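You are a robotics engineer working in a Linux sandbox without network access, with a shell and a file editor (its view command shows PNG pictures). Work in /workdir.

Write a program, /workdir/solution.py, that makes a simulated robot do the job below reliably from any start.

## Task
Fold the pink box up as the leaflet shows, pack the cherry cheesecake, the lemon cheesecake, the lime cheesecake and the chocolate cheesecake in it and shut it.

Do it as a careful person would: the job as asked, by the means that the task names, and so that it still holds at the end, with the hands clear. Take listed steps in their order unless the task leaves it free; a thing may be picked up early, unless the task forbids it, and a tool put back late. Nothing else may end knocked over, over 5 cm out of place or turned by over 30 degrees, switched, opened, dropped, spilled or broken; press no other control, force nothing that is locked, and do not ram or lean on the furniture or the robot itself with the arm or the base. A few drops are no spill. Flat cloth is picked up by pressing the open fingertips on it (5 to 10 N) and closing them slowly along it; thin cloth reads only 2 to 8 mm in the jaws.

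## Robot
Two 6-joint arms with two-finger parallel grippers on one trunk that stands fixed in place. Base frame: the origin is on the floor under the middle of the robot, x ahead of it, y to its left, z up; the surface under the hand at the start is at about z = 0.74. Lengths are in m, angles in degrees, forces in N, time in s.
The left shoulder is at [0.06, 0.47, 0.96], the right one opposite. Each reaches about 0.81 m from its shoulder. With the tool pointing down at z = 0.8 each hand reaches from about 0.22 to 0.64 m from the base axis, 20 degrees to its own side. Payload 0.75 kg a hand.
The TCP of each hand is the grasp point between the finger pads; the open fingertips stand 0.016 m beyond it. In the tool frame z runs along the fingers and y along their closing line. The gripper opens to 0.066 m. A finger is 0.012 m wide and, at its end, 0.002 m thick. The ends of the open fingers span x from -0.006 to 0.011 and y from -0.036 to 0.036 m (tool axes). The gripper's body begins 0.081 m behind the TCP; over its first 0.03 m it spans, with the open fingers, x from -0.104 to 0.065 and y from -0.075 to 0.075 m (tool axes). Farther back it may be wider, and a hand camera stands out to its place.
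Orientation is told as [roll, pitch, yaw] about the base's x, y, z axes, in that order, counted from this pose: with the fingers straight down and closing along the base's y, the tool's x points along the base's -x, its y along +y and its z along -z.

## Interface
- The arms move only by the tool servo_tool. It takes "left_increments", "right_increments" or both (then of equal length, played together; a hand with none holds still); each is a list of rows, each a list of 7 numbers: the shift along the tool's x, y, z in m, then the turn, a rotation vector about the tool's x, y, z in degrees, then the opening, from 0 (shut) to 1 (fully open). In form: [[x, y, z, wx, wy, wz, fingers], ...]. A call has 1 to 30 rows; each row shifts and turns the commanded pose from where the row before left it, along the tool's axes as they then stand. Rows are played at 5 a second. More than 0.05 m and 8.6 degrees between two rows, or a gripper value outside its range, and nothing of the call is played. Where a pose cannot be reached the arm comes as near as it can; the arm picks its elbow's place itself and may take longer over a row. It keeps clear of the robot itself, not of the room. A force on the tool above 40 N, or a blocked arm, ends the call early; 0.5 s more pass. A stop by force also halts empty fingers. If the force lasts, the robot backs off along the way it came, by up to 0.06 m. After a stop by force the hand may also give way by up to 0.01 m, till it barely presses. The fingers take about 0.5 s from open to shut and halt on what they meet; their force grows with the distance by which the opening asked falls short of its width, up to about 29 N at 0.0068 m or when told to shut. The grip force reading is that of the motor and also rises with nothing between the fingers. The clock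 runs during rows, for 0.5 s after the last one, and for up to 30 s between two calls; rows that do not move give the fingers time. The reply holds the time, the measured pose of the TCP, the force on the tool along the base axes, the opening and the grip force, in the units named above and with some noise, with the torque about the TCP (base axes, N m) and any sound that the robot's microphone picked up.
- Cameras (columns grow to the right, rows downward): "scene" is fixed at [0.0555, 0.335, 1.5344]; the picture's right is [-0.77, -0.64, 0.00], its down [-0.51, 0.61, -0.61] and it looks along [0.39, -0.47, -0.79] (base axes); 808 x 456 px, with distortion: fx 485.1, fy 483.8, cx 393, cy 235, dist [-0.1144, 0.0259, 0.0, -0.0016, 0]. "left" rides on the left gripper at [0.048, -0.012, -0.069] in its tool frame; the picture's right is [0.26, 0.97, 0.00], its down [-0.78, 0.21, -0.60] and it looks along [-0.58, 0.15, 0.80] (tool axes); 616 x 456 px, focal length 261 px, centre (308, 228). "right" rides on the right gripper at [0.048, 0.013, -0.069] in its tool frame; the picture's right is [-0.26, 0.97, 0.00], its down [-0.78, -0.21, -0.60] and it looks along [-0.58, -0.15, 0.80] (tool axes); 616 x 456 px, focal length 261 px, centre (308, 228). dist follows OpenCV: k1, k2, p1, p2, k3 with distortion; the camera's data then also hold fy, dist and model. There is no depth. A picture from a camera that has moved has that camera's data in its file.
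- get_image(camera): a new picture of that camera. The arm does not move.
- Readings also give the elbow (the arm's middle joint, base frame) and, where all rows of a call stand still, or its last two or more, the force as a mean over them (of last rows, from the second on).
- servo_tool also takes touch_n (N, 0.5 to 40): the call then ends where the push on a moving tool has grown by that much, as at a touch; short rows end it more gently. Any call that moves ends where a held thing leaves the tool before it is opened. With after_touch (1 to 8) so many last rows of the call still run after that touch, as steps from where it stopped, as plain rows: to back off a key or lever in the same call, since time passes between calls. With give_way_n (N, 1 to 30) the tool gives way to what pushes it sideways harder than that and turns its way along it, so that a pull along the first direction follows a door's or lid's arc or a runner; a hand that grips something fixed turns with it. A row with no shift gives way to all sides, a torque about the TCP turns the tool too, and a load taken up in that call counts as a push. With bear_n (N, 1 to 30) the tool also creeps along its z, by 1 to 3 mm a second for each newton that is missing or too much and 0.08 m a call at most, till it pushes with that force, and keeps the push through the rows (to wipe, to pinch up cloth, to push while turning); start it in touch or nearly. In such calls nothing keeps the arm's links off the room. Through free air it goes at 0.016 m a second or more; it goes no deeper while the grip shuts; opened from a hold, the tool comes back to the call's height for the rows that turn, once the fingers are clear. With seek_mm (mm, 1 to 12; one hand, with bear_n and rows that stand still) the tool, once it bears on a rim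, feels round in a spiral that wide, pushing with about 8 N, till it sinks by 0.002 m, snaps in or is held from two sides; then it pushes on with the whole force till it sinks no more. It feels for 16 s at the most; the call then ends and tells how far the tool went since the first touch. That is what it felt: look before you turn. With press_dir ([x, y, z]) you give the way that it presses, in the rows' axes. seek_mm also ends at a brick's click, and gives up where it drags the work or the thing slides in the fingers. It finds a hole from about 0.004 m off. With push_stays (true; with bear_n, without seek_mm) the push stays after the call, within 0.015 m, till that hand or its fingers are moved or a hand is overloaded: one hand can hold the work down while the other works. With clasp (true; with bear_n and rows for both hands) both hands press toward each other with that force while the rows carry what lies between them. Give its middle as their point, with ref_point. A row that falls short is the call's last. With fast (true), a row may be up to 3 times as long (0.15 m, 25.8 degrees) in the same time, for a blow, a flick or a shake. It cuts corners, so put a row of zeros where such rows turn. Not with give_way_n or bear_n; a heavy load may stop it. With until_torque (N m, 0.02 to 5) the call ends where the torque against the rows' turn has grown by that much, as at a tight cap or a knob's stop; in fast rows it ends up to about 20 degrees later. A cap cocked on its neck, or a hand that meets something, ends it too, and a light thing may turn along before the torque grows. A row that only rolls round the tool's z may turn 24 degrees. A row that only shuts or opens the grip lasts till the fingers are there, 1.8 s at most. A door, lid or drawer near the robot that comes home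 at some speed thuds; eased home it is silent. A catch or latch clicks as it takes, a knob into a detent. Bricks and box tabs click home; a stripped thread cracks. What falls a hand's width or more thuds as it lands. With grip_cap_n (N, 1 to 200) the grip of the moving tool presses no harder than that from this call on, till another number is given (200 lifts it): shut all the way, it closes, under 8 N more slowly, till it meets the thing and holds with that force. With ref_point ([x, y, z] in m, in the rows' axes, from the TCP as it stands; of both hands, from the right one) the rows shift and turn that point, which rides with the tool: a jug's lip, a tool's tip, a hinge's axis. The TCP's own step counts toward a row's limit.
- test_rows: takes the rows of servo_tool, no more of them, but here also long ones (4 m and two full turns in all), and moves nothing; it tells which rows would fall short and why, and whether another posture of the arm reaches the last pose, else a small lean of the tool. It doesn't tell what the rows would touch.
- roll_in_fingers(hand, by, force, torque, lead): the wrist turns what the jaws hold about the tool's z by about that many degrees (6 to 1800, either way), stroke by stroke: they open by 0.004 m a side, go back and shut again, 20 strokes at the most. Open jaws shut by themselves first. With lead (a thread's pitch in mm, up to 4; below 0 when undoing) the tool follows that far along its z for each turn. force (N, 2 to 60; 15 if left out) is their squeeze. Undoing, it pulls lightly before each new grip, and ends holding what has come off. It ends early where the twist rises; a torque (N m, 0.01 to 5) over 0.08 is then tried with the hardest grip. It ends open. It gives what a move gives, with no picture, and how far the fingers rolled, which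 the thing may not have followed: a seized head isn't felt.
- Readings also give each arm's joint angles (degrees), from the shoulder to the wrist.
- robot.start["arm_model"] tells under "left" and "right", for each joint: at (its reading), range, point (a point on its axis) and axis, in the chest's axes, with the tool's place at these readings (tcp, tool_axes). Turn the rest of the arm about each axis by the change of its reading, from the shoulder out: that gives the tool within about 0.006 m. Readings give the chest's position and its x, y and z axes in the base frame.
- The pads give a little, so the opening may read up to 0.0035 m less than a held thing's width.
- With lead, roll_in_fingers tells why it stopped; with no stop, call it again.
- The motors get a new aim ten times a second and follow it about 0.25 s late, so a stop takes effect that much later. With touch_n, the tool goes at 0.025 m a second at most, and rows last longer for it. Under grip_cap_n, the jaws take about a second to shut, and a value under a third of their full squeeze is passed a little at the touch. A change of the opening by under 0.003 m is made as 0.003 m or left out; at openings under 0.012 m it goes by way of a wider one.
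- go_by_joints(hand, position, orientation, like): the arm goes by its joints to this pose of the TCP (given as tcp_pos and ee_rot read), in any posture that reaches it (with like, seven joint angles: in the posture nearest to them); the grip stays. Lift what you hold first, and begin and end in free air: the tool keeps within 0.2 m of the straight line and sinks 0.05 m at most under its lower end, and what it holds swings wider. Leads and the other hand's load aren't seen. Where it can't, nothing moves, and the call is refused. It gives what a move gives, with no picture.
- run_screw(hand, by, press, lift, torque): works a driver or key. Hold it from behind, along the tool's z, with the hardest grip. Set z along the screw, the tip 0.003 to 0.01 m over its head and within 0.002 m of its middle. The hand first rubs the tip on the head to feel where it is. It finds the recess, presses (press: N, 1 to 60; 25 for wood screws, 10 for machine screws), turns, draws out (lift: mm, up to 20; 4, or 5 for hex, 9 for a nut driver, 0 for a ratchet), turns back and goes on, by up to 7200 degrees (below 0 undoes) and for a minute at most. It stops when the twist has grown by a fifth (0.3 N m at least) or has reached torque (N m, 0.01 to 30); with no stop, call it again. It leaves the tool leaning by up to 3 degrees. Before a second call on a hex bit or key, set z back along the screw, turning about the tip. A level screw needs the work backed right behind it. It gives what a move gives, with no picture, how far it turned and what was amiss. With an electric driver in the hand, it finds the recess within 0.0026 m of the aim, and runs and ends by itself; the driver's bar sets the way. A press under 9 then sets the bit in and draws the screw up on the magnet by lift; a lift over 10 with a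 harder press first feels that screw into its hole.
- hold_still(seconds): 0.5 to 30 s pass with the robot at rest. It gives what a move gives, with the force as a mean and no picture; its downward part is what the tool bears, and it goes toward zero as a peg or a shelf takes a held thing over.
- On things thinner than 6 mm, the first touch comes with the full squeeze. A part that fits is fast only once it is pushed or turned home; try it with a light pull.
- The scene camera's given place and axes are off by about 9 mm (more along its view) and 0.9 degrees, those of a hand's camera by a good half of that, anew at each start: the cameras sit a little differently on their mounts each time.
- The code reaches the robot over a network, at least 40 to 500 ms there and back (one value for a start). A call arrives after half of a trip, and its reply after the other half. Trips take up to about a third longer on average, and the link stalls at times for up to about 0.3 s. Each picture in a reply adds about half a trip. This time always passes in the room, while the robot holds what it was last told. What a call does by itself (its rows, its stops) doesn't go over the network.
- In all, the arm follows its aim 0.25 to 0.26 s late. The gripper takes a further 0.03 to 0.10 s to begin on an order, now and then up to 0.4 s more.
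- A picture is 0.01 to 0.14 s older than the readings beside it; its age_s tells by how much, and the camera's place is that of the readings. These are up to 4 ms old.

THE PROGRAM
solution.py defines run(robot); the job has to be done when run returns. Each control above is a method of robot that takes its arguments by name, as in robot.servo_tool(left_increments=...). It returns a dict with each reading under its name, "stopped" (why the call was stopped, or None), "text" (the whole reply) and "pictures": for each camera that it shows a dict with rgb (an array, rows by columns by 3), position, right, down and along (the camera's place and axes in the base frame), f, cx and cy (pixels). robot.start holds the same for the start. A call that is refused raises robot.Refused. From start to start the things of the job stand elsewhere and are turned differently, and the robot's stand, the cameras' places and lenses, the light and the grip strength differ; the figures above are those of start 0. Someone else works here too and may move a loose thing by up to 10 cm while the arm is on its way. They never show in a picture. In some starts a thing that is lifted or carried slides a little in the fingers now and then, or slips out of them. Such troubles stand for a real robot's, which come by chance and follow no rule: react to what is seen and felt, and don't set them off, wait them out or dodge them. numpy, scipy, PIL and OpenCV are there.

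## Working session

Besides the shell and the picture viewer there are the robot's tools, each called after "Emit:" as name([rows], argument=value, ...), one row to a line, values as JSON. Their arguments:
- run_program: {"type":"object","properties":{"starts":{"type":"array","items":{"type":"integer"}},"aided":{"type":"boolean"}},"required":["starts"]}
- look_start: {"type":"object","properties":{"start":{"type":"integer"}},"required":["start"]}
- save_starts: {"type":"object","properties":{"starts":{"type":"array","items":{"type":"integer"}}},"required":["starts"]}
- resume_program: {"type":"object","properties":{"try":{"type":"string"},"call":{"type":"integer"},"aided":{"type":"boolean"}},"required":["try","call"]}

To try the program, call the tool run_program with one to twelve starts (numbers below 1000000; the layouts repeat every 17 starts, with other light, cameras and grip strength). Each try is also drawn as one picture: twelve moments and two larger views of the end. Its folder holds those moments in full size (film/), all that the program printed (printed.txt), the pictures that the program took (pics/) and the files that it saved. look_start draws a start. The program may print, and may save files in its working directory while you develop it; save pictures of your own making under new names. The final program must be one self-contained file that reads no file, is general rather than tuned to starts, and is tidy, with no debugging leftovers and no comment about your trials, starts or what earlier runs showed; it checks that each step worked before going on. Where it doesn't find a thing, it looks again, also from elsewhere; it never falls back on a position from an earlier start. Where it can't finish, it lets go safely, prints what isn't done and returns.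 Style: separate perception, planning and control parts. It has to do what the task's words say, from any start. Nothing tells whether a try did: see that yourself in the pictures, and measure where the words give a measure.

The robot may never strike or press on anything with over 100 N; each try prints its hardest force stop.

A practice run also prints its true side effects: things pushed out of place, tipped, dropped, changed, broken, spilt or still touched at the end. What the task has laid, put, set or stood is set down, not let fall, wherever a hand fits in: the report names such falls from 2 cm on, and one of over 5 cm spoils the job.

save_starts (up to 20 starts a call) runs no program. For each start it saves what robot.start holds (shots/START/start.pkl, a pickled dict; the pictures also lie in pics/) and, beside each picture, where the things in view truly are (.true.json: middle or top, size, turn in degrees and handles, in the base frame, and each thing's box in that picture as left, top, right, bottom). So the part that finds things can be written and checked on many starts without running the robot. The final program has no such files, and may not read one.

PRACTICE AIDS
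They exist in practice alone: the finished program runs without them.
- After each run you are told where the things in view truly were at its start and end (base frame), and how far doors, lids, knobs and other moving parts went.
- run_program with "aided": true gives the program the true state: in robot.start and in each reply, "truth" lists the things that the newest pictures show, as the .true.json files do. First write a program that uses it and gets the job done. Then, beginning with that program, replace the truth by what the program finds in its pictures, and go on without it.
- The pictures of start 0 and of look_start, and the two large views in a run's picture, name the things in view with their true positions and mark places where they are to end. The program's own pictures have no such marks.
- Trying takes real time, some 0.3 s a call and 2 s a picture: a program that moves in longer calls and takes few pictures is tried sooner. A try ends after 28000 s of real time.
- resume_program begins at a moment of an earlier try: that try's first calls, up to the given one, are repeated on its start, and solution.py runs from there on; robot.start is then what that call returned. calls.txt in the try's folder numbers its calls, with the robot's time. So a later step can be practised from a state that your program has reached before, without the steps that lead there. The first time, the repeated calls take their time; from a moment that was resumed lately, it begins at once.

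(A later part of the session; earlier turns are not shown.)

```bash
cd /workdir; cat src/core.py
```

```text
from boxmodel import *
HANDS=('left','right');TABLE=0.74;OPEN=0.066
TIP=np.array([0.0025,0,0.016])
def unit(v): v=np.asarray(v,float);return v/np.linalg.norm(v)
def apply(T,p): return np.asarray(p,float)@T[:3,:3].T+T[:3,3]
def cuboid(x,y,z): return np.array([(a,b,c) for a in x for b in y for c in z],float)/1000
def hand_parts(h,width):
    """convex pieces of a gripper in its tool frame"""
    blade=np.vstack([cuboid((-2.4,7.4),(0,1.8),(16,)),cuboid((-24,29),(5,25),(-44,))])
    heel=np.vstack([cuboid((-24,29),(5,25),(-44,)),cuboid((-20,25),(5,34),(-80,))])
    P=[(p+[0,width/2,0])*[1,s,1] for s in(1,-1) for p in(blade,heel)];y=13 if h=='right' else -13
    return P+[cuboid((-24,28),(-75,75),(-81,-118)),cuboid((40,65),(y-11,y+11),(-66,-88)),cuboid((-108,-55),(-23,23),(-95,-150)),cuboid((-36,26),(-26,26),(-118,-215))]
STIFF=np.array([165.,210,300,80,150,13])
class Arm:
    """kinematics by the readings, the commanded pose, and the joints' play"""
    def __init__(s,st,h):
        s.h=h;s.kin=Kin(st,h);s.cmd=read_pose(st,h);s.q=s.kin.q0.copy();s.grip=1.0;s.read(st)
        s.aim=s.q.copy();s.way=np.zeros(6);s.mount=inv(s.tcp)@cam_pose(st['pictures'][h]);s.push=np.zeros(6)
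        s.fr=np.radians(np.r_[0,1.25,0.35,0,0,0,0.17,1.1,0.47,0.15,0.25,0.18,2.0,1.7])
        s.frP=np.diag(np.radians(np.r_[0.03,0.25,0.2,0.1,0.1,0.05,0.05,0.25,0.12,0.05,0.08,0.05,1,0.5])**2)
    def read(s,r):
        h=s.h;s.tcp=read_pose(r,h);s.q=s.kin.ik(s.tcp,np.radians(r[h+'_joint angles'])[Kin.J])[0]
        s.width=r[h+'_grip_width'];s.force=np.array(r.get(h+'_mean force',r[h+'_force']));s.squeeze=r[h+'_grip_force']
    def play(s,q,way):
        """matrix that takes the sag and friction figures to (reading - command) of each joint"""
        P=s.kin.fk(q,True)[2];far=np.hypot(*(P[4]-P[1])[:2])-0.45
        A=np.c_[np.eye(6),-np.diag(way),np.zeros((6,2))];A[1,12:]=far,-way[1]*far
        return A
    def command(s,q,push):
        """pose to command so that the joints come to q and the tool pushes with this wrench"""
        s.way=np.clip(s.way+(q-s.aim)/np.radians(0.12),-1,1);s.aim=q;s.push=push
        size=np.linalg.norm(push[:3]);way=s.way*(1-0.5*min(1,size/18))
        J=s.kin.fk(q,True)[1];rub=np.linalg.lstsq(J.T,STIFF*((s.play(q,0*way)-s.play(q,way))@s.fr),rcond=1e-3)[0]
        if size>1:push=push*min(1,max(10,31-rub[:3]@push[:3]/size)/size)
        return s.kin.fk(q-s.play(q,way)@s.fr+J.T@push/STIFF)
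    def learn(s,moved):
        qc,err=s.kin.ik(s.cmd,s.q);short=(s.aim-s.q)*s.way>np.radians(0.05)
        use=(np.abs(s.way)>0.99)&((moved*s.way>np.radians(0.3))|short)
        if err>1e-4 or not use.any():return
        A=s.play(s.q,s.way)[use];r=(s.q-qc)[use]-A@s.fr
        if np.abs(r).max()>np.radians(2.0):return
        s.frP+=np.diag(np.radians(np.r_[.01,.06,.04,.02,.02,.02,.01,.05,.03,.01,.01,.01,0,0])**2)
        K=s.frP@A.T@np.linalg.inv(A@s.frP@A.T+np.diag(np.radians([.06,.15,.15,.1,.1,.15])[use]**2))
        s.fr+=K@r;s.frP-=K@A@s.frP
SL={'left':0,'right':18};SC=36;BX=42;AN=47
class World:
    """one Kalman filter for the arms' errors, the cameras' mounts, the box's pose and its folds"""
    WANDER=np.radians([0.25,0.25,0.3,0.45,0.45,0.4])
    def __init__(s,st,arms):
        s.arms=arms;n=AN+len(NAMES);s.x=np.zeros(n);s.x[BX+2]=TABLE
        hand=np.r_[np.radians([1.5,1.2,1.2,3,3,3]),s.WANDER,0.004,0.004,0.007,[0.006]*3]
        s.P=np.diag(np.r_[hand,hand,[0.01]*3,[0.012]*3,0.03,0.03,0.0005,0.15,1e-5,[1e-4]*len(NAMES)]**2)
        s.seen={h:arms[h].q.copy() for h in HANDS};s.scene=cam_pose(st['pictures']['scene'])
    @property
    def ang(s):return s.x[AN:]
    @property
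    def box(s):return pose(rot([0,0,s.x[BX+3]]),s.x[BX:BX+3])
    def deg(s,n):return float(np.degrees(s.ang[IDX[n]]))
    def offset(s,h,q):
        i=SL[h];return s.x[i:i+6]+s.x[i+6:i+12]*s.keep(h,q)
    def keep(s,h,q):return np.exp(-np.linalg.norm(q-s.seen[h])/1.2)
    def tool(s,h):
        a=s.arms[h];return a.kin.fk(a.q+s.offset(h,a.q))
    def drift(s,h):
        q=s.arms[h].q;k=s.keep(h,q);i=slice(SL[h]+6,SL[h]+12)
        s.x[i]*=k;s.P[i]*=k;s.P[:,i]*=k;s.P[i,i]+=np.diag(s.WANDER**2*(1-k*k)+np.radians(0.03)**2);s.seen[h]=q.copy()
    def loosen(s,i,sigma,value=None):
        s.P[i,i]+=sigma**2
        if value is not None:
            s.P[i]=0;s.P[:,i]=0;s.P[i,i]=sigma**2;s.x[i]=value
    def nudge(s,shift,turn):
        for i,v in((BX,shift),(BX+1,shift),(BX+3,turn)):s.loosen(i,v)
    def expect(s,n,deg,sigma):s.loosen(AN+IDX[n],np.radians(sigma),np.radians(deg))
    def camera(s,name,q=None):
        """true pose of a camera, and its change with the state"""
        J=np.zeros((6,len(s.x)))
        if name=='scene':T,i=s.scene,SC
        else:
            a=s.arms[name];k=SL[name];F,Jq,P=a.kin.fk(q+s.x[k:k+6]+s.x[k+6:k+12],True);T=F@a.mount;i=k+12
        C=T@pose(rot(s.x[i+3:i+6]),s.x[i:i+3]);J[:3,i:i+3]=T[:3,:3];J[3:,i+3:i+6]=T[:3,:3]
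        if name!='scene':J[:,k:k+6]=J[:,k+6:k+12]=np.vstack([np.cross(Jq[3:].T,C[:3,3]-P).T,Jq[3:]])
        return C,J
    def shot(s,name,c):
        pic=Picture(c);pic.name=name;pic.q=None;pic.level=levels(pic)
        if name!='scene':
            a=s.arms[name];pic.q=a.kin.ik(pic.given@inv(a.mount),a.q)[0];s.drift(name)
        C,_=s.camera(name,pic.q);m=np.zeros((pic.h,pic.w),np.uint8)
        for h in HANDS:
            T=inv(C)@s.tool(h)
            for part in hand_parts(h,s.arms[h].width)[:2 if False else 8]:
                X=apply(T,part)
                if h==name and len(part)==8 and X[:,2].min()<0.012:continue
                if X[:,2].min()>0.005:cv2.fillConvexPoly(m,cv2.convexHull(np.clip(pic.pixel(X),-3000,3000).astype(np.int32)),1)
        pic.robot=cv2.dilate(m,np.ones((5,5),np.uint8))>0;pic.lum=np.where(pic.robot&(pic.pink<pic.level[0]),0,pic.lum).astype(np.float32)
        return pic
    def solve(s,measure,reaches,noise):
        """iterated robust update; measure(reach) gives the Jacobian, the offsets and the weights"""
        x0=s.x.copy();W=np.linalg.inv(s.P)
        for reach in reaches:
            J,off,w=measure(reach);d=np.zeros(len(x0));sig=max(noise,reach/5)
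            for it in range(6):
                r=off-J@d;u=w/(1+(r/(reach/4*(2 if it==0 else 1)))**2)**2/sig**2
                A=J.T@(J*u[:,None])+W;d=np.linalg.solve(A,J.T@(u*off)-W@(s.x-x0))
            s.x+=d
        s.P=np.linalg.inv(A);s.P=(s.P+s.P.T)/2
        return off-J@d,w
    def fit_box(s,pics,reaches=(12,8,5,3,2.5)):
        def one(pic,reach):
            C,Jc=s.camera(pic.name,pic.q);B=s.box;c=contours(pic,inv(B)@C,s.ang);off,w=search(pic,c,reach,pic.level)
            X=apply(B,c['X']);m=c['m']@B[:3,:3].T;J=-np.c_[m,np.cross(X-C[:3,3],m)]@Jc
            J[:,BX:BX+3]=m;J[:,BX+3]=np.cross(X-B[:3,3],m)[:,2]
            J[:,AN:]=np.einsum('njc,nc->nj',np.cross(c['H'][None,:,1],c['X'][:,None]-c['H'][None,:,0]),c['m'])*MOVES[c['k']]
            pic.c_last=c;pic.open=pic.at(pic.lum,c['uv']+2*c['n'])>pic.level[1] if len(off) else w>0
            return J*c['gain'][:,None],off,w
        r,w=s.solve(lambda reach:[np.concatenate(a) for a in zip(*(one(p,reach) for p in pics))],reaches,1.2)
        hit=(w>0)&(np.abs(r)<1.2);k=np.concatenate([p.c_last['k'] for p in pics]);op=np.concatenate([p.open&p.c_last['outer'] for p in pics])
        s.support={n:(int(np.sum(hit&(k==i))),int(np.sum((op|hit)&(k==i)))) for i,n in enumerate(NAMES)}
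        return int(np.sum(hit&op)),int(op.sum())
    def fit_fingers(s,pic):
        h=pic.name;a=s.arms[h];i=SL[h]+12;X=[];D=[];O=[];mm=lambda x,y,z,g:np.array([x,g*(a.width*500+y),z])/1000
        for g in(1,-1):
            for p,q,t,o in(((7.4,FT,16),FO,np.linspace(.08,.75,14),(1,0,0)),((FB,0,16),FI,np.linspace(.08,1.2,18),(-1,-g,0)),((7.4,0,16),(FB,0,16),np.linspace(.25,.8,6),(0,-g,.3))):
                p,q=mm(*p,g),mm(*q,g);X+=list(p+t[:,None]*(q-p));D+=[q-p]*len(t);O+=[o]*len(t)
        X,D,O=np.array(X),np.array(D),np.array(O,float);red=pic.soft[...,0].copy()
        def view(m,Y):return pic.pixel(apply(inv(a.mount@pose(rot(m[3:]),m[:3])),Y))
        def measure(reach):
            m=s.x[i:i+6];u=view(m,X);t=view(m,X+0.01*D)-u;n=np.c_[t[:,1],-t[:,0]];n/=np.linalg.norm(n,axis=1)[:,None]
            n*=np.sign(np.sum(n*(view(m,X+1e-3*O)-u),1))[:,None]
            st=np.arange(-reach-3,reach+3.01,.5);l=pic.at(red,u[:,None]+st[None,:,None]*n[:,None]);k=np.arange(6,len(st)-6)
            sc=np.log((l[:,k+4]+10)/(l[:,k-4]+10))*(l[:,k+4]>60);j=sc.argmax(1);r=np.arange(len(j));ok=sc[r,j]>.45;j+=6
            lo,hi=l[r,j-6],l[r,j+6];mix=np.clip((l[r[:,None],j[:,None]+np.arange(-6,7)]-hi[:,None])/(lo-hi+1e-6)[:,None],0,1)
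            J=np.zeros((len(X),len(s.x)));J[:,i:i+6]=np.array([np.sum((view(m+e,X)-u)*n,1)/1e-6 for e in np.eye(6)*1e-6]).T
            return J,st[j-6]+.5*(mix.sum(1)-.5),ok*1.0
        r,w=s.solve(measure,(45,30,20,12,6,3),0.6)
        return float(np.mean((w>0)&(np.abs(r)<0.8)))
    def silhouette(s,pic,C,F,k=4):
        m=np.zeros((pic.h//k,pic.w//k),np.uint8);T=inv(C)@F
        for i,_,_,q in PIECES:
            X=q@T[i,:3,:2].T+T[i,:3,3]+T[i,:3,2]*CARD/2
            if X[:,2].max()>0.03:cv2.fillConvexPoly(m,np.clip((pic.pixel(X)+.5)/k*8-4,-3e4,3e4).astype(np.int32),1,shift=3)
        return m
    def evidence(s,pic,k=4):
        e=np.where(pic.lum<pic.level[1],0,np.where(pic.pink>pic.level[0],1,-1)).astype(np.float32)
        return cv2.resize(e,(pic.w//k,pic.h//k),interpolation=cv2.INTER_AREA)
    def find_box(s,pics,spread=(0.12,0.12,0.6)):
        """coarse search of the box's place by its silhouette"""
        F=frames(s.ang)[0];V=[(p,s.camera(p.name,p.q)[0],s.evidence(p)) for p in pics];rng=np.random.default_rng(0)
        score=lambda b:sum(float(np.sum(e*s.silhouette(p,inv(pose(rot([0,0,b[2]]),[b[0],b[1],TABLE]))@C,F))) for p,C,e in V)
        B=s.x[[BX,BX+1,BX+3]]+rng.uniform(-1,1,(200,3))*spread;B[0]=s.x[[BX,BX+1,BX+3]];S=np.array([score(b) for b in B]);sp=np.array(spread)/3
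        for it in range(9):
            top=np.argsort(-S)[:8];N=B[top][rng.integers(0,8,50)]+rng.normal(size=(50,3))*sp;sp*=0.65
            B=np.vstack([B[top],N]);S=np.r_[S[top],[score(b) for b in N]]
        for i,v,sg in zip((BX,BX+1,BX+3),B[np.argmax(S)],(0.03,0.03,0.15)):s.loosen(i,sg,v)
        return S.max()
FT,FB,FO,FI=1.75,-2.43,(15.43,19.41,-24),(-16.77,3.91,-24)
class Unreachable(Exception):pass
class Key:
    """a waypoint: true tool pose, jaw width (None keeps it), force to push with at a point of the tool"""
    def __init__(s,T,width=None,force=(0,0,0),at=(0,0,0),rows=0):
        s.T=T;s.width=width;s.push=np.r_[force,np.cross(T[:3,:3]@(TIP+at),force)];s.rows=rows
class Rig:
    def __init__(s,robot,st):
        s.robot=robot;s.arms={h:Arm(st,h) for h in HANDS};s.w=World(st,s.arms);s.last=st
        s.goal={h:s.w.tool(h) for h in HANDS};s.calls=0;s.text=''
    def take(s,r):
        s.last=r;s.calls+=1
        for a in s.arms.values():a.read(r)
        extra=[l for l in r['text'].split('\n') if not l.startswith(('left_','right_','chest','t:','left joints','right joints','truth','stops so far'))]
        s.text+=' '.join(extra)
        if extra or r['stopped']:print('  !',r['t'],extra)
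        if r['stopped']:
            for h in HANDS:s.resync(h)
    def resync(s,h):
        a=s.arms[h];a.cmd=a.tcp.copy();a.aim=a.q.copy();a.push=np.zeros(6);s.goal[h]=s.w.tool(h)
    def look(s,name):
        r=s.robot.get_image(camera=name);s.calls+=1;s.truth=r.get('truth')
        return s.w.shot(name,r['pictures'][name])
    def joints(s,h,T,q):
        q,err=s.arms[h].kin.ik(T,q+s.w.offset(h,q))
        if err>2e-3:raise Unreachable(f'{h} cannot reach {T[:3,3].round(3)} {err:.3f}')
        return q-s.w.offset(h,q)
    def posture(s,h,T):
        """joint readings for a pose, the forearm unrolled as far as can be"""
        a=s.arms[h];found=[]
        for roll in(0,-2.1,2.1):
            try:found.append(s.joints(h,T,np.r_[a.q[:3],0,1.2,roll]))
            except Unreachable:continue
            if abs(found[-1][3])<1.5:return found[-1]
        if not found:raise Unreachable(f'{h} cannot reach {T[:3,3].round(3)}')
        return min(found,key=lambda q:abs(q[3]))
    def reaches(s,h,poses,margin=6):
        """whether the arm can go through these poses with its joints well within their range"""
        a=s.arms[h]
        try:
            q=s.posture(h,poses[0])
            for T in poses:
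                q=s.joints(h,T,q);P=a.kin.fk(q,True)[2]
                if np.degrees(np.minimum(q-a.kin.lim[:,0],a.kin.lim[:,1]-q)).min()<margin or np.linalg.norm(P[4]-P[1])>0.59:return False
        except Unreachable:return False
        return True
    def path(s,h,keys,step,turn):
        """poses, openings and pushes, a row each, through the keys"""
        a=s.arms[h];A,g0,p0=s.goal[h],a.grip,a.push;out=[]
        for key in keys:
            if not isinstance(key,Key):key=Key(key)
            B=key.T;g=g0 if key.width is None else key.width/OPEN
            u,v=apply(A,TIP),apply(B,TIP);rv=rotvec(B[:3,:3]@A[:3,:3].T)
            n=int(np.ceil(max(np.linalg.norm(v-u)/step,np.degrees(np.linalg.norm(rv))/turn,np.linalg.norm((key.push-p0)[:3])/6,key.rows,1)))
            for t in np.arange(1,n+1)/n:
                R=rot(rv*t)@A[:3,:3];out.append((pose(R,u+(v-u)*t-R@TIP),g,p0+(key.push-p0)*t))
            A,g0,p0=B,g,key.push
        return out
    def rows(s,h,path):
        a=s.arms[h];rows=[];Q=[a.aim]
        for T,g,push in path:Q.append(s.joints(h,T,Q[-1]))
        for (T,g,push),q in zip(path,Q[1:]):
            C=a.command(q,push);D=inv(a.cmd)@C;v=rotvec(D[:3,:3])
            k=int(max(np.linalg.norm(D[:3,3])/0.049,np.degrees(np.linalg.norm(v))/8.5))+1
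            for i in range(k):rows.append([float(x) for x in(*(rot(-v*i/k)@D[:3,3]/k),*np.degrees(v/k),np.clip(g,0,1))])
            a.cmd=C;a.grip=g;s.goal[h]=T
        return rows
    def move(s,step=0.03,turn=7,rest=1,free=False,opts={},**keys):
        q0={h:s.arms[h].q.copy() for h in keys};R={h:s.rows(h,s.path(h,k if isinstance(k,list) else [k],step,turn)) for h,k in keys.items()}
        n=max(map(len,R.values()))+rest
        for h in R:R[h]+=[[0.]*6+[float(np.clip(s.arms[h].grip,0,1))]]*(n-len(R[h]))
        for i in range(0,n,30):
            s.take(s.robot.servo_tool(**{h+'_increments':R[h][i:i+30] for h in R},**opts))
            if s.last['stopped']:return False
        if free:
            for h in R:s.arms[h].learn(s.arms[h].q-q0[h])
        return True
    def error(s,h):return apply(s.w.tool(h),TIP)-apply(s.goal[h],TIP)
    def rebase(s,h,T):
        """take T as the goal without counting the change as a movement of the joints"""
        a=s.arms[h];a.aim=s.joints(h,T,a.q);s.goal[h]=T
    def settle(s,h,tol=0.001,tries=3):
        """in free air: correct until the fingertips are at their goal"""
        for _ in range(tries):
            if np.linalg.norm(s.error(h))<tol:break
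            s.arms[h].aim=s.arms[h].q.copy();s.move(free=True,**{h:s.goal[h]})
    def jump(s,h,T):
        """absolute move by joints; fixes the commanded pose"""
        a=s.arms[h];q0=a.q.copy();a.aim=q0;q=s.joints(h,T,q0);C=a.command(q,np.zeros(6))
        s.take(s.robot.go_by_joints(hand=h,position=C[:3,3].tolist(),orientation=Rot.from_matrix(C[:3,:3]@DOWN).as_euler('xyz',degrees=True).tolist(),like=np.degrees(np.insert(q,2,0)).tolist()))
        if not s.last['stopped']:a.cmd=C;s.goal[h]=T;a.learn(a.q-q0)
def grip_pose(tip,z,y,at=(0,0,0)):
    """tool pose with fingers along z, closing along y, and the point at (from between the tips) on tip"""
    z=unit(z);x=unit(np.cross(y,z));R=np.c_[x,np.cross(z,x),z];return pose(R,np.asarray(tip,float)-R@(TIP+at))
from scipy.spatial import ConvexHull
import functools
@functools.lru_cache(maxsize=200)
def hand_shape(h,mm):
    """points along a gripper's edges, which piece each is on, and the pieces' faces"""
    pts=[];who=[];faces=[]
    for i,p in enumerate(hand_parts(h,mm/1000)):
        H=ConvexHull(p);faces.append(np.unique(H.equations.round(6),axis=0))
        for a,b in {tuple(sorted(e)) for t in H.simplices for e in((t[0],t[1]),(t[1],t[2]),(t[0],t[2]))}:
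            e=np.linspace(p[a],p[b],int(np.linalg.norm(p[a]-p[b])/(0.008 if i in(0,2) else 0.015))+2);pts.append(e);who+=[i]*len(e)
    pts,k=np.unique(np.vstack(pts).round(5),axis=0,return_index=True)
    return pts,np.array(who)[k],faces
def box_gap(X,lo,hi):
    d=np.maximum(np.array(lo)-X,X-np.array(hi));return np.linalg.norm(np.maximum(d,0),axis=1)+np.minimum(d.max(1),0)
def hand_gap(X,h,T,width):
    Y=apply(inv(T),X);return np.min([(Y@f[:,:3].T+f[:,3]).max(1) for f in hand_shape(h,round(width*1000))[2]],0)
def card_gap(X,F):
    """distance of the points from each panel"""
    g=np.full((len(NAMES),len(X)),np.inf)
    for i,N,c,_ in PIECES:g[i]=np.minimum(g[i],(apply(inv(F[i]),X)@N.T-c).max(1))
    return g
def gaps(rig,h,T,width=None):
    a=rig.arms[h];pts,who,_=hand_shape(h,round((a.width if width is None else width)*1000));X=apply(T,pts);o='left' if h=='right' else 'right'
    body=(who!=0)&(who!=2);cg=card_gap(apply(inv(rig.w.box),X[body]),frames(rig.w.ang)[0]).min(1)
    return dict(table=round(1e3*(X[body,2].min()-TABLE)),plat=round(1e3*box_gap(X,(-.3,-.6,0),(0.18,.6,.833)).min()),other=round(1e3*hand_gap(X,o,rig.goal[o],rig.arms[o].width).min()),card=(round(1e3*cg.min()),NAMES[cg.argmin()]))
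```

```bash
cd /workdir; cat src/job.py
```

```text
from dev import *
from cakes import *
UP=np.array([0.,0,1]);BLADE=1.75
def rest_angle(deg,held=0):return max(0,(0.60+0.06*min(1,held/30)**0.6)*(deg-12))
class Crease:
    """a fold whose parent lies flat: plane geometry (mm) of a hand that stands on the parent and pinches the panel's edge"""
    def __init__(s,name,hinge,out,length,sign,tilt=45,inset=26,lip=0):
        s.lip=lip;s.first=41 if lip else 26;s.flat=5;s.hinges=[name,'top'] if lip else [name];s.name=name;s.hinge=np.array([*hinge,0.]);s.out=np.array([*out,0.]);s.L=length;s.sign=sign;s.tilt=tilt;s.inset=inset
    def deg(s,w):return sum(w.deg(n) for n in s.hinges)
    def rest(s,fold,held=0):return rest_angle(fold-10*(s.lip>0),held)
    def corners(s,d,fold,roll):
        """panel corners from the standing finger: along the closing line, and up the fingers"""
        e=np.array([cosd(fold),sind(fold)]);n=np.array([e[1],-e[0]])*1.5
        X=np.array([n,s.L*e+n,s.L*e-n])+[d+BLADE+s.lip*cosd(fold/2),s.lip*sind(fold/2)-1.5]
        return X@[cosd(roll),sind(roll)]-BLADE,X@[-sind(roll),cosd(roll)]
    def width(s,d,fold,roll):
        a,b=s.corners(d,fold,roll);w=(a-np.maximum(b,0)*tand(5))[1:].max()
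        return max(w,np.interp(0,b[:2],a[:2])) if b[1]>0 else w
    def roll(s,d,fold,depth):
        """roll at which the edge stands this far up the closing finger"""
        R=np.arange(-2,s.tilt+.1,.5);return float(np.interp(-depth,[-s.corners(d,fold,r)[1][1] for r in R],R))
    def key(s,box,d,roll,w,lift=0,press=0,ask=None,rows=0,brace=0):
        c=s.out*cosd(roll)+UP*sind(roll);at=np.array([0,-s.sign*(w/2+BLADE)/1000,0])
        T=box@grip_pose((s.hinge-s.out*(d+BLADE)+UP*(3+lift))/1000,s.out*sind(roll)-UP*cosd(roll),s.sign*c,at)
        return Key(T,(w if ask is None else ask)/1000,-press*UP-brace*box[:3,:3]@s.out,at,rows)
CREASES={c.name:c for c in(Crease('sideL',(-81.5,0),(-1,0),49.2,-1,48,20),Crease('sideR',(81.5,0),(1,0),49.2,1,48,20),
    Crease('wingL',(-77.1,217),(-1,0),40.4,-1),Crease('wingR',(77.1,217),(1,0),40.4,1),
    Crease('flap',(0,276.2),(0,1),40.8,1),Crease('inner',(0,-128.3),(0,-1),47.7,1,42,16,6.5))}
class Grasp:
    """a hold on a panel's two faces: the fingertips' point and the fingers' direction in the flat blank (mm)"""
    def __init__(s,name,point,way,sign):
        s.name=name;s.local=grip_pose((point[0]/1000,point[1]/1000,CARD/2),(*way,0),(0,0,sign))
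    def pose(s,box,ang,off=0,**deg):
        ang=ang.copy()
        for n,v in deg.items():ang[IDX[n]]=np.radians(v)
        return box@frames(ang)[0][IDX[s.name]]@s.local@pose(p=(0,0,-off/1000))
def ear_grasp(name,lean=0):
    sx=1 if name[-1]=='R' else -1;sy=-1 if name[0]=='f' else 1
    return Grasp(name,(sx*107,sy*121),(-sx*cosd(lean),sy*sind(lean)),sy)
class Job:
    def __init__(s,rig):s.rig=rig;s.w=rig.w
    def see(s,name,tag='',reaches=(20,12,8,5,3,2.5)):return see(s.rig,name,tag,reaches=reaches)
    def tip(s,h,at=(0,0,0)):return apply(inv(s.w.box),apply(s.w.tool(h),TIP+at))*1e3
    def route(s,h,key,height=90):
        """keys up, across and down to a key, the wrist turning the way its range allows"""
        rig=s.rig;key=key if isinstance(key,Key) else Key(key);z=TABLE+height/1000;a=rig.arms[h]
        def raised(T):return pose(T[:3,:3],T[:3,3]+UP*max(0,z-apply(T,TIP)[2]))
        A,Z=raised(rig.goal[h]),raised(key.T);qa=rig.joints(h,A,a.aim);qb=rig.posture(h,Z);n=int(np.abs(qb-qa).max()/0.7)+1;keys=[A]
        for t in np.arange(1,n)/n:
            R=a.kin.fk(qa+(qb-qa)*t+s.w.offset(h,qa))[:3,:3];keys.append(Key(pose(R,apply(A,TIP)*(1-t)+apply(Z,TIP)*t-R@TIP),key.width))
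        return keys+[Key(Z,key.width),key]
    def travel(s,h,key,height=90):return s.rig.move(free=True,turn=8,**{h:s.route(h,key,height)})
    def stand(s,c,d,roll,w,press):
        """set the standing finger down; returns the box frame as felt"""
        rig=s.rig;h='right';B=s.w.box
        rig.move(right=c.key(B,d,roll,w,7),step=0.015,free=True);rig.settle(h)
        rig.move(right=[c.key(B,d,roll,w,1),c.key(B,d,roll,w,0,5)],step=0.003)
        B=pose(B[:3,:3],B[:3,3]+np.clip(rig.error(h),-.004,.004));rig.rebase(h,c.key(B,d,roll,w).T)
        rig.move(right=c.key(B,d,roll,w,0,press))
        return B
    def pinch(s,c,target,held=0,press=22):
        """one pinch of a panel's edge, rolled inward as far as the hold allows"""
        rig=s.rig;h='right';arm=rig.arms[h]
        def start():
            f=max(0,c.deg(s.w));r=-2.8 if f<c.flat else max(-1,(f-40)*0.45);return f,r,min(c.inset,(62-c.width(0,f,r))/cosd(r))
        f0,r0,d=start();s.travel(h,c.key(s.w.box,d,r0,66,c.L*sind(f0)+25));s.see(h,c.name)
        f0,r0,d=start();B=s.stand(c,d,r0,66,press);depth=c.corners(d,f0,r0)[1][1]
        def key(f,r,press=press,**k):return c.key(B,d,r,c.width(d,f,r),0,press,**k)
        if f0-r0<22:
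            rig.move(right=key(f0,r0,ask=0,rows=4,brace=2),rest=3,opts=dict(grip_cap_n=11 if f0<c.flat else 8));plan=[(f0,r0)]
            for f in np.arange(f0+5,(c.first if f0<c.flat else target)+.1,5):
                if plan[-1][1]<min(44,c.tilt-1):plan.append((f,c.roll(d,f,depth)))
            rig.move(right=[key(f,r,ask=0,brace=3) for f,r in plan[1:]]);f,r=plan[-1];show(rig,h,f'{f:.0f} {r:.0f} w {c.width(d,f,r):.1f}');rig.look(h);print(truth(rig))
            rest=c.rest(f);back=[p for p in plan[::-2] if p[0]>rest];rig.move(right=[key(f,r,16,ask=0,brace=2) for f,r in back])
        else:
            plan=[];last=66
            for f in np.arange(f0,target+.1,1.):
                r=np.interp(f,(f0,min(target,c.tilt+90)),(r0,min(c.tilt,target-50)));w=c.width(d,f,r)
                if w<last-3.3:plan.append((f,r));last=w
            if target-plan[-1][0]>3:plan.append((target,r))
            rig.move(right=[key(f,r,ask=c.width(d,f,r)-(1 if f<r+85 else 2+(f-r-85)/8),brace=2) for f,r in plan],turn=4,opts=dict(grip_cap_n=200));f,r=plan[-1];show(rig,h,f'{f:.0f} {r:.0f} w {c.width(d,f,r):.1f}');rig.look(h);print(truth(rig))
            if held:rig.take(rig.robot.hold_still(seconds=held))
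            rest=c.rest(f,held);back=[p for p in plan[::-2][1:] if p[0]>rest] or plan[:1];rig.move(right=[key(f,r,14) for f,r in back])
        f,r=back[-1];w=c.width(d,f,r);r2=max(0,min(r,rest-60));w2=min(66,c.width(d,rest,r2)+12)
        w=min(66,max(w,arm.width*1000)+4);w2=max(w,w2)
        rig.move(right=[c.key(B,d,r,w,0,6,rows=2),c.key(B,d,r,w,4),c.key(B,d,r2,w2,9,rows=3),c.key(B,d,r2,w2,65)],step=0.015,opts=dict(grip_cap_n=200))
        s.w.expect(c.name,rest,8);s.w.nudge(0.008,0.03)
    def survey(s,at=(0,60,170)):
        s.travel('right',Key(B(s.rig,at,(0,0,-1),(1,0,0)),OPEN));s.see('right','survey',(30,20,12,8,5,3,2.5))
    def fold(s,c,target,held,least):
        for i in range(5):
            if c.deg(s.w)>least:break
            s.pinch(c,target,held);s.survey((0,c.hinge[1]+60,170))
    def slide(s,goal,side):
        """take a standing side by its faces and slide the box to a pose"""
        rig=s.rig;h='right';c=CREASES[side]
        def grip(box,lift=0):
            f=s.w.deg(side);e=c.out*cosd(f)+UP*sind(f)
            return box@grip_pose((c.hinge+e*(22+lift)+UP*1.5)/1000,-e,c.sign*(c.out*sind(f)-UP*cosd(f)))
        s.travel(h,Key(grip(s.w.box,50),0.04));s.see(h,'grip');B0=s.w.box
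        rig.move(right=grip(B0),step=0.012,free=True);rig.settle(h,0.002);rig.move(right=Key(rig.goal[h],0,rows=3),opts=dict(grip_cap_n=200))
        a=np.r_[B0[:2,3],s.w.x[BX+3]];n=int(max(np.linalg.norm(goal[:2]-a[:2])/0.01,abs(goal[2]-a[2])/0.05))+1
        boxes=[pose(rot([0,0,b[2]]),[b[0],b[1],TABLE]) for b in np.linspace(a,goal,n+1)[1:]]
        rig.move(right=[grip(b) for b in boxes])
        rig.move(right=[Key(grip(boxes[-1]),0.04,rows=3),grip(boxes[-1],60)],step=0.015)
        s.w.x[[BX,BX+1,BX+3]]=goal;s.w.nudge(0.008,0.05)
    def left_key(s,tip,lean,force=(0,0,0),width=0):
        t,psi=lean;z=rot([0,0,np.radians(psi)])@[0,sind(t),-cosd(t)];at=np.array([0.005,0,0])
        return Key(B(s.rig,tip,z,(-cosd(psi),-sind(psi),0),at),width,s.w.box[:3,:3]@force,at)
    def hold(s,tip=(0,-168,3),press=20,leans=((32,0),(40,0),(42,10),(45,20),(50,25))):
        rig=s.rig;h='left';tip=np.array(tip,float)
        lean=next(l for l in leans if rig.reaches(h,[s.left_key(tip,l).T]));print('lean',lean)
        s.travel(h,s.left_key(tip+[0,0,60],lean,width=OPEN),120);p=rig.look(h);print('fingers',s.w.fit_fingers(p),s.w.fit_box([p],(40,30,20,12,8,5,3,2.5)));snap(rig,p,'left')
        rig.move(left=s.left_key(tip+[0,0,10],lean),step=0.015,free=True);rig.settle(h,0.002)
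        rig.move(left=[s.left_key(tip,lean,(0,0,-4)),s.left_key(tip,lean,(0,0,-press))],step=0.004);show(rig,h,'holds')
    def twist(s,g,target,fixed={},held=0,gap=26,approach=45,height=90,via={}):
        """grip a panel by its faces, fold it to the target and ease it back to where it rests"""
        rig=s.rig;h='right';w=s.w;n=g.name
        s.travel(h,Key(g.pose(w.box,w.ang,approach),gap/1000),height);s.see(h,n);f0=w.deg(n);B=w.box;ang=w.ang.copy()
        rig.move(right=g.pose(B,ang),step=0.012,free=True);rig.settle(h,0.002);rig.move(right=Key(rig.goal[h],0,rows=3),opts=dict(grip_cap_n=200));show(rig,h,'grip')
        rest=rest_angle(target,held)
        def at(f,off=0,t=0):return g.pose(B,ang,off,**{n:f},**fixed,**{k:w.deg(k)+(v-w.deg(k))*t for k,v in via.items()})
        rig.move(right=[at(f0+(target-f0)*t,0,t) for t in np.linspace(0,1,int((target-f0)/7)+2)]);show(rig,h,target);w.expect(n,target,1);snap(rig,rig.look(h));print(truth(rig))
        if held:rig.take(rig.robot.hold_still(seconds=held))
        rig.move(right=[at(rest+(target-rest)*t,0,t) for t in np.linspace(1,0,int((target-rest)/7)+2)[1:]]+[Key(at(rest),0.02,rows=3),at(rest,approach)],step=0.012)
        w.expect(n,rest,5);w.nudge(0.004,0.03)
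    def let_go(s,h,lift=70):
        rig=s.rig;T=rig.goal[h];rig.move(step=0.015,**{h:[Key(T),pose(T[:3,:3],T[:3,3]+UP*lift/1000)]})
    def pin(s,tip=(0,10,3),lean=18,press=19):
        """hold the box down with both right fingertips"""
        rig=s.rig;h='right';tip=np.array(tip,float);z=(0,-sind(lean),-cosd(lean));at=np.array([-0.005,0,0])
        def key(up,f=0):return Key(B(rig,tip+UP*up,z,(-1,0,0),at),0.05,-f*UP,at)
        s.travel(h,key(70),110);s.see(h,'pin')
        rig.move(right=key(8),step=0.015,free=True);rig.settle(h,0.002);rig.move(right=[key(0,4),key(0,press)],step=0.004);show(rig,h,'pins')
    def jaw_key(s,box,y,z,tilt,w,finger,x=0,force=(0,0),ask=None,rows=0):
        """left jaws in the box's lengthwise plane, the tip of the lower (-1) or upper (1) finger at y, z"""
        at=np.array([0,-finger*w/2000,0]);T=box@grip_pose(np.array([x,y,z])/1000,(0,sind(tilt),-cosd(tilt)),(0,-cosd(tilt),-sind(tilt)),at)
        return Key(T,(w if ask is None else ask)/1000,box[:3,:3]@[0,*force],at,rows)
    def peek(s,tag,cam='right',h='left'):
        show(s.rig,h,tag);snap(s.rig,s.rig.look(cam),tag);print('    ',truth(s.rig))
    def raise_front(s):
        rig=s.rig;h='left';w=s.w;k=lambda y,z,**o:s.jaw_key(box,y,z,32,56,-1,**o);box=w.box
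        s.travel(h,k(-195,50),110);p=rig.look(h);print('fingers',w.fit_fingers(p),w.fit_box([p],(40,30,20,12,8,5,3,2.5)));snap(rig,p,'left');box=w.box
        rig.move(left=k(-190,6),step=0.015,free=True);rig.settle(h,0.002)
        rig.move(left=[k(-165,5,force=(1,0)),k(-130,7,force=(2,0)),k(-104,26,force=(3,1)),k(-85,40,force=(3,0))],step=0.007);s.peek('up')
        rig.move(left=[k(-100,36),k(-125,42),k(-165,80),k(-210,75)],step=0.012);s.peek('off')
        w.expect('front',42,6)
    def roll_front(s):
        rig=s.rig;h='left';w=s.w;box=w.box
        def k(y,z,tilt,ww,force=(0,0),less=0):
            for tilt in range(tilt,48,2):
                key=s.jaw_key(box,y,z,tilt,ww,1,force=force,ask=ww-less)
                if rig.reaches(h,[key.T]):break
            return key
        rig.move(left=[k(-160,70,45,50),k(-145,72,45,50)],step=0.012,free=True)
        rig.move(left=[k(-108,87,45,50,(1,0)),k(-72,90,45,50,(2,-1)),k(-50,78,45,56,(2,-2)),k(-47,65,45,56,(1,-3))],step=0.007,rest=10);s.peek('peck')
        rig.move(left=[k(-52,78,45,56),k(-75,90,45,56),k(-100,90,45,56)],step=0.01);s.peek('back')
        rig.move(left=[k(-80,84,45,54,(1,-1)),k(-62,73,45,54,(1,-2)),k(-58,60,45,54,(0,-3))],step=0.006);s.peek('level')
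        rig.move(left=[k(-58,49,40,46,(0,-5)),k(-59,40,36,40,(0,-6))],step=0.004);s.peek('-35')
        rig.move(left=[k(-58,35,32,32,(0,-6),2),k(-58,30,30,26,(0,-6),3)],step=0.004);s.peek('146')
    def wall_key(s,box,z,tilt,width,x=0,y=-75.75,rows=0,force=(0,0)):
        T=box@grip_pose(np.array([x,y,z])/1000,(0,sind(tilt),-cosd(tilt)),(0,-cosd(tilt),-sind(tilt)));return Key(T,width/1000,box[:3,:3]@[0,*force],rows=rows)
    def draw_in(s):
        rig=s.rig;h='left';w=s.w;box=w.box
        s.let_go('right',90)
        new=box@pose(p=(0,-0.075,0));mid=box@pose(p=(0,-0.04,0))
        rig.move(left=[s.wall_key(mid,27,18,17,y=-72),s.wall_key(new,22,9,14,y=-73)],step=0.008,turn=3,opts=dict(grip_cap_n=200));w.x[BX:BX+2]=new[:2,3];w.nudge(0.004,0.02)
        w.expect('front',90,1);w.expect('top',45,3);w.expect('inner',120,3);w.expect('sideL',87,2);w.expect('sideR',87,2)
    def ridge_key(s,box,y,z,force=(0,0),x=-55,lean=68):
        at=np.array([0.0085,0,-0.01]);return Key(box@grip_pose(np.array([x,y,z])/1000,(0,-sind(lean),-cosd(lean)),(1,0,0),at),0,box[:3,:3]@[0,*force],at)
    def lock(s):
        rig=s.rig;w=s.w;box=w.box;kl=lambda ww,**o:s.wall_key(box,20,6,ww,**o);k=lambda *a:s.ridge_key(box,*a)
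        rig.move(left=kl(0,rows=3),rest=3);rig.move(left=kl(0,rows=2),rest=3,opts=dict(grip_cap_n=10));s.peek('sq')
        print(gaps(rig,'right',k(-76,55).T,0),rig.reaches('right',[k(-76,55).T]))
        s.travel('right',k(-10,100),140)
        rig.move(right=[k(-77,75),k(-77,63)],step=0.012,free=True);rig.settle('right',0.002);rig.text=''
        rig.move(right=[k(-77,55,(0,-5)),k(-76,52,(1,-15)),k(-75,50,(2,-24))],step=0.002,rest=3);s.peek('pressed',h='right')
        for i in range(3):
            if 'click' in rig.text:break
            rig.move(left=kl(0,rows=3),rest=3,opts=dict(grip_cap_n=3));s.peek('light',h='right')
            if 'click' in rig.text:break
            rig.move(left=kl(0,rows=3),rest=3,opts=dict(grip_cap_n=200))
        rig.move(right=[k(-74,56),k(-70,75),k(0,110)],step=0.012);s.peek('right off')
        for n,v in dict(front=90,top=83,inner=97,sideL=89,sideR=89,fearL=90,fearR=90).items():w.expect(n,v,0.5)
    def chain_key(s,box,back,lid,off=0):
        F=frames(angles(back=back,lid=lid))[0][IDX['lid']];tip=apply(F,(0,0.292,-off/1000))
        return Key(box@grip_pose(tip,(0,-1,-1),(-1,0,0)),0)
    def raise_back(s,tip=15):
        rig=s.rig;w=s.w
        rig.move(left=s.wall_key(w.box,22,6,25,rows=3),opts=dict(grip_cap_n=200))
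        s.travel('right',Key(B(rig,(0,250,150),(0,-.4,-1),(-1,0,0)),0),140);w.nudge(.005,.03);s.see('right','lid');box=w.box
        rig.move(left=s.wall_key(box,22,6,0,rows=3),rest=2)
        def tilted(a):
            R=rot([np.radians(a),0,0]);p=np.array([0,-0.0805,0]);return box@pose(R,p-R@p)
        def low(y,z):return Key(B(rig,(0,y,z),(0,-1,-1),(-1,0,0)),0)
        rig.move(right=[low(345,110),low(345,30)],free=True)
        rig.move(left=[s.wall_key(tilted(a),22,6,0) for a in(3,6,9)]);s.peek('tilted')
        rig.move(right=low(288,22),step=0.012);s.peek('under')
        rig.move(left=[s.wall_key(tilted(a),22,6,0) for a in(6,3,0)],right=[s.chain_key(box,a,0) for a in(10,15,20)],step=0.015)
        rig.move(right=[s.chain_key(box,a,8) for a in range(20,91,7)]);s.peek('90')
        rig.move(right=[s.chain_key(box,91,a) for a in(15,22,30)],rest=15);s.peek('120')
        rig.move(right=[s.chain_key(box,91,a) for a in(20,10)]+[s.chain_key(box,a,5) for a in range(85,29,-8)]+[low(350,125),low(350,260)]);s.peek('off')
        w.expect('back',45,8);w.expect('lid',8,6)
    def pin_left(s,tip=(0,-15,3),lean=20,press=15):
        rig=s.rig;h='left';tip=np.array(tip,float)
        def key(up,f=0):return s.left_key(tip+UP*up,(lean,0),-f*UP,0.06)
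        s.travel(h,key(70),110);s.see(h,'pin')
        rig.move(left=key(8),step=0.015,free=True);rig.settle(h,0.002);rig.move(left=[key(0,4),key(0,press)],step=0.004);show(rig,h,'pins')
    def shift(s,goal):
        rig=s.rig;w=s.w
        def key(box,z,ww,**o):return next(k for k in(s.wall_key(box,z,t,ww,**o) for t in range(3,30,2)) if rig.reaches('left',[k.T]))
        s.travel('left',key(w.box,85,36),90);s.see('left','wall');box=w.box
        rig.move(left=key(box,24,36),step=0.015,free=True);rig.settle('left',0.002);rig.move(left=key(box,24,0,rows=3),opts=dict(grip_cap_n=8))
        a=w.x[[BX,BX+1,BX+3]];boxes=[pose(rot([0,0,b[2]]),[b[0],b[1],TABLE]) for b in np.linspace(a,goal,6)[1:]]
        rig.move(left=[key(b,24,0) for b in boxes],step=0.01)
        rig.move(left=[key(boxes[-1],24,36,rows=3),key(boxes[-1],100,36)],step=0.015,opts=dict(grip_cap_n=200));w.x[[BX,BX+1,BX+3]]=goal;w.nudge(0.006,0.04);s.see('left','shifted')
    def cakes(s):
        rig=s.rig;s.travel('left',Key(lean_pose((0.40,0.10,TABLE+0.2),0,0),OPEN),200);p=rig.look('left');s.w.fit_fingers(p);print(s.w.fit_box([p]));C=s.w.camera('left',p.q)[0];snap(rig,p)
        found={flavour(c):np.r_[xy,TABLE+BOARD_H+CAKE_H] for sc,xy,c in find_cakes(p,C,TABLE+BOARD_H+CAKE_H)}
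        for n,v in found.items():print(n,(v*1e3),fit_rim(p,C,v)[0]*1e3,s.true(n))
        return found
    def true(s,n):return [(np.array(t['centre'])*1e3,t['tilt']) for t in s.rig.truth or [] if t['name'].startswith(n)]
    def least_tilt(s,point,az):
        return next((t for t in range(0,60,2) if s.rig.reaches('left',[lean_pose(point,t,az),lean_pose(point+UP*0.07,t,az)])),None)
    def pack(s,name,top,spot):
        rig=s.rig;w=s.w;h='left';sink=0.0115
        az=np.degrees(np.arctan2(top[1]-0.47,top[0]-0.06));t1=s.least_tilt(top-UP*sink,az)
        def place():return apply(w.box,np.r_[spot,3+23.5]/1000)-UP*sink
        az2=np.degrees(w.x[BX+3])+90;t2=s.least_tilt(place(),az2);most=22 if spot[1]<0 else 31
        t2=max(t2,min(most,t1));t1=max(t1,t2);print(name,'tilts',t1,t2)
        s.travel(h,Key(lean_pose(top+UP*0.05,t1,az),OPEN),100);p=rig.look(h);C=w.camera(h,p.q)[0]
        f=find_cakes(p,C,top[2],top[:2]-0.06,top[:2]+0.06);xy=min(f,key=lambda c:np.linalg.norm(c[1]-top[:2]))[1]
        top,q=fit_rim(p,C,np.r_[xy,top[2]]);print(' seen',top*1e3,q,s.true(name));snap(rig,p,name)
        rig.move(left=[lean_pose(top+UP*0.015,t1,az)],step=0.015,free=True);rig.settle(h,0.0015)
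        rig.move(left=[lean_pose(top-UP*sink,t1,az)],step=0.008,free=True);print(' err',rig.error(h)*1e3)
        rig.move(left=Key(rig.goal[h],0,rows=3),rest=4,opts=dict(grip_cap_n=4));show(rig,h,'grip')
        rig.move(left=lean_pose(top+UP*0.062,t1,az),step=0.015);s.peek('lifted','left');print(s.true(name))
        s.travel(h,lean_pose(place()+UP*0.065,t2,az2),80);s.see(h,'over');print(s.true(name))
        rig.move(left=lean_pose(place()+UP*0.03,t2,az2),step=0.012,free=True);rig.settle(h,0.0015)
        rig.move(left=lean_pose(place(),t2,az2),step=0.008);s.peek('down','left');print(s.true(name))
        rig.move(left=Key(rig.goal[h],0.055,rows=3));rig.move(left=lean_pose(place()+UP*0.075,t2,az2),step=0.012);s.see(h,'left');print(s.true(name),place()*1e3)
    def lid_point(s,back,lid,x,along,depth):return apply(frames(angles(back=back,lid=lid))[0][IDX['lid']],np.array([x,128.3+along,depth])/1000)
    def scoop_key(s,box,tip):
        return Key(box@grip_pose(tip,(0,-1,-1),(-1,0,0),(0,-0.033,0)),OPEN)
    def corner_key(s,box,lid,wing=None,along=108,back=90):
        """right jaws across the lid's far corner: one tip on the lid's outside, the other beside or on the wing"""
        A=s.lid_point(back,lid,-42,along,0);d=23
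        Bp=s.lid_point(back,lid,-103,along,20) if wing is None else s.lid_point(back,lid,-77.1-d*cosd(wing)-1.5*sind(wing),along,1.5+d*sind(wing)-1.5*cosd(wing))
        c=unit(Bp-A);z=unit((0.5,-0.2,-0.85));z=unit(z-c*(z@c));ww=min(OPEN,np.linalg.norm(Bp-A))
        return Key(box@grip_pose(A,z,c,(0,-ww/2,0)),ww)
    def poke_key(s,box,lid,wing,out=0,along=105,back=90):
        d=23;p=s.lid_point(back,lid,77.1+d*cosd(wing)+1.5*sind(wing)+out,along,1.5+d*sind(wing)-1.5*cosd(wing));z=unit((-0.5,0.3,-0.8))
        c=p-s.lid_point(back,lid,p[0]*1000-30,along,0);c=unit(c-z*(z@c))
        return Key(box@grip_pose(p,z,-c,(0,-0.03,0)),0.06)
    def raise_lid(s):
        rig=s.rig;w=s.w
        s.travel('right',Key(B(rig,(0,300,240),(0,-.6,-1),(-1,0,0)),OPEN),240);s.see('right','lid');box=w.box;b0,l0=w.deg('back'),w.deg('lid')
        tip=lambda b,l,along=128,depth=-12:s.lid_point(b,l,-42,along,depth);end=tip(b0,l0,148,0)
        rig.move(right=[s.scoop_key(box,end+[0,.06,.1]),s.scoop_key(box,end+[0,.04,-.055]),s.scoop_key(box,end+[0,-.02,-.055])],free=True);s.peek('under',h='right')
        rig.move(right=[s.scoop_key(box,tip(b,l0,128,-12*(90-b)/60)) for b in np.linspace(b0,90,9)]+[s.scoop_key(box,tip(90,25,122,0))],step=0.015)
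        rig.move(right=s.corner_key(box,25),turn=5);w.expect('back',89,3);w.expect('lid',26,4);s.see('right','up');show(rig,'right')
    def wings_in(s):
        rig=s.rig;w=s.w
        k=s.poke_key(w.box,25,56,14);s.travel('left',Key(k.T@pose(p=(0,0,-0.05)),k.width),240);s.see('left','wing');box=w.box
        rig.move(left=[s.poke_key(box,25,56,12),s.poke_key(box,25,56,6)],right=s.corner_key(box,25),step=0.012,free=True);rig.settle('left',0.002);rig.settle('right',0.002)
        Ws=(62,75,90,106)
        rig.move(left=[s.poke_key(box,25,W) for W in Ws],right=[s.corner_key(box,25,W) for W in Ws],turn=20,opts=dict(grip_cap_n=200));s.both('squeezed')
        for Ls in((30,35,40),(45,50,55),(60,64,68)):
            b=lambda L:2.5
            rig.move(left=[s.poke_key(box,L,106,along=105+b(L)) for L in Ls],right=[s.corner_key(box,L,106,108+b(L)) for L in Ls]);s.both(Ls[-1])
        rig.move(left=[s.poke_key(box,68,106,9),s.poke_key(box,68,106,17)],right=[s.corner_key(box,68,70),s.corner_key(box,68)],step=0.02,turn=20);s.both('released')
        rig.move(left=pose(p=(0,0.03,0.06))@rig.goal['left'],right=pose(p=(0,0,0.06))@rig.goal['right']);s.both('off')
    def both(s,tag):
        rig=s.rig;show(rig,'left',tag);show(rig,'right',tag);p=rig.look('scene');t=rig.truth;p=rig.look('left');rig.truth=t+rig.truth;cheat(rig);snap(rig,p,str(tag));print('    ',truth(rig))
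def lean_pose(point,tilt,az):
    d=np.array([cosd(az),sind(az),0]);return grip_pose(point,d*sind(tilt)-UP*cosd(tilt),np.cross(UP,d),(0,0,-0.005))
def wing_grasp(name,sign,lean=20):
    sx=1 if name[-1]=='R' else -1;return Grasp(name,(sx*102,240),(-sx*sind(lean),-cosd(lean)),sign)
def flap_grasp(sign,lean=0):return Grasp('flap',(0,297),(-sind(lean),-cosd(lean)),sign)
```

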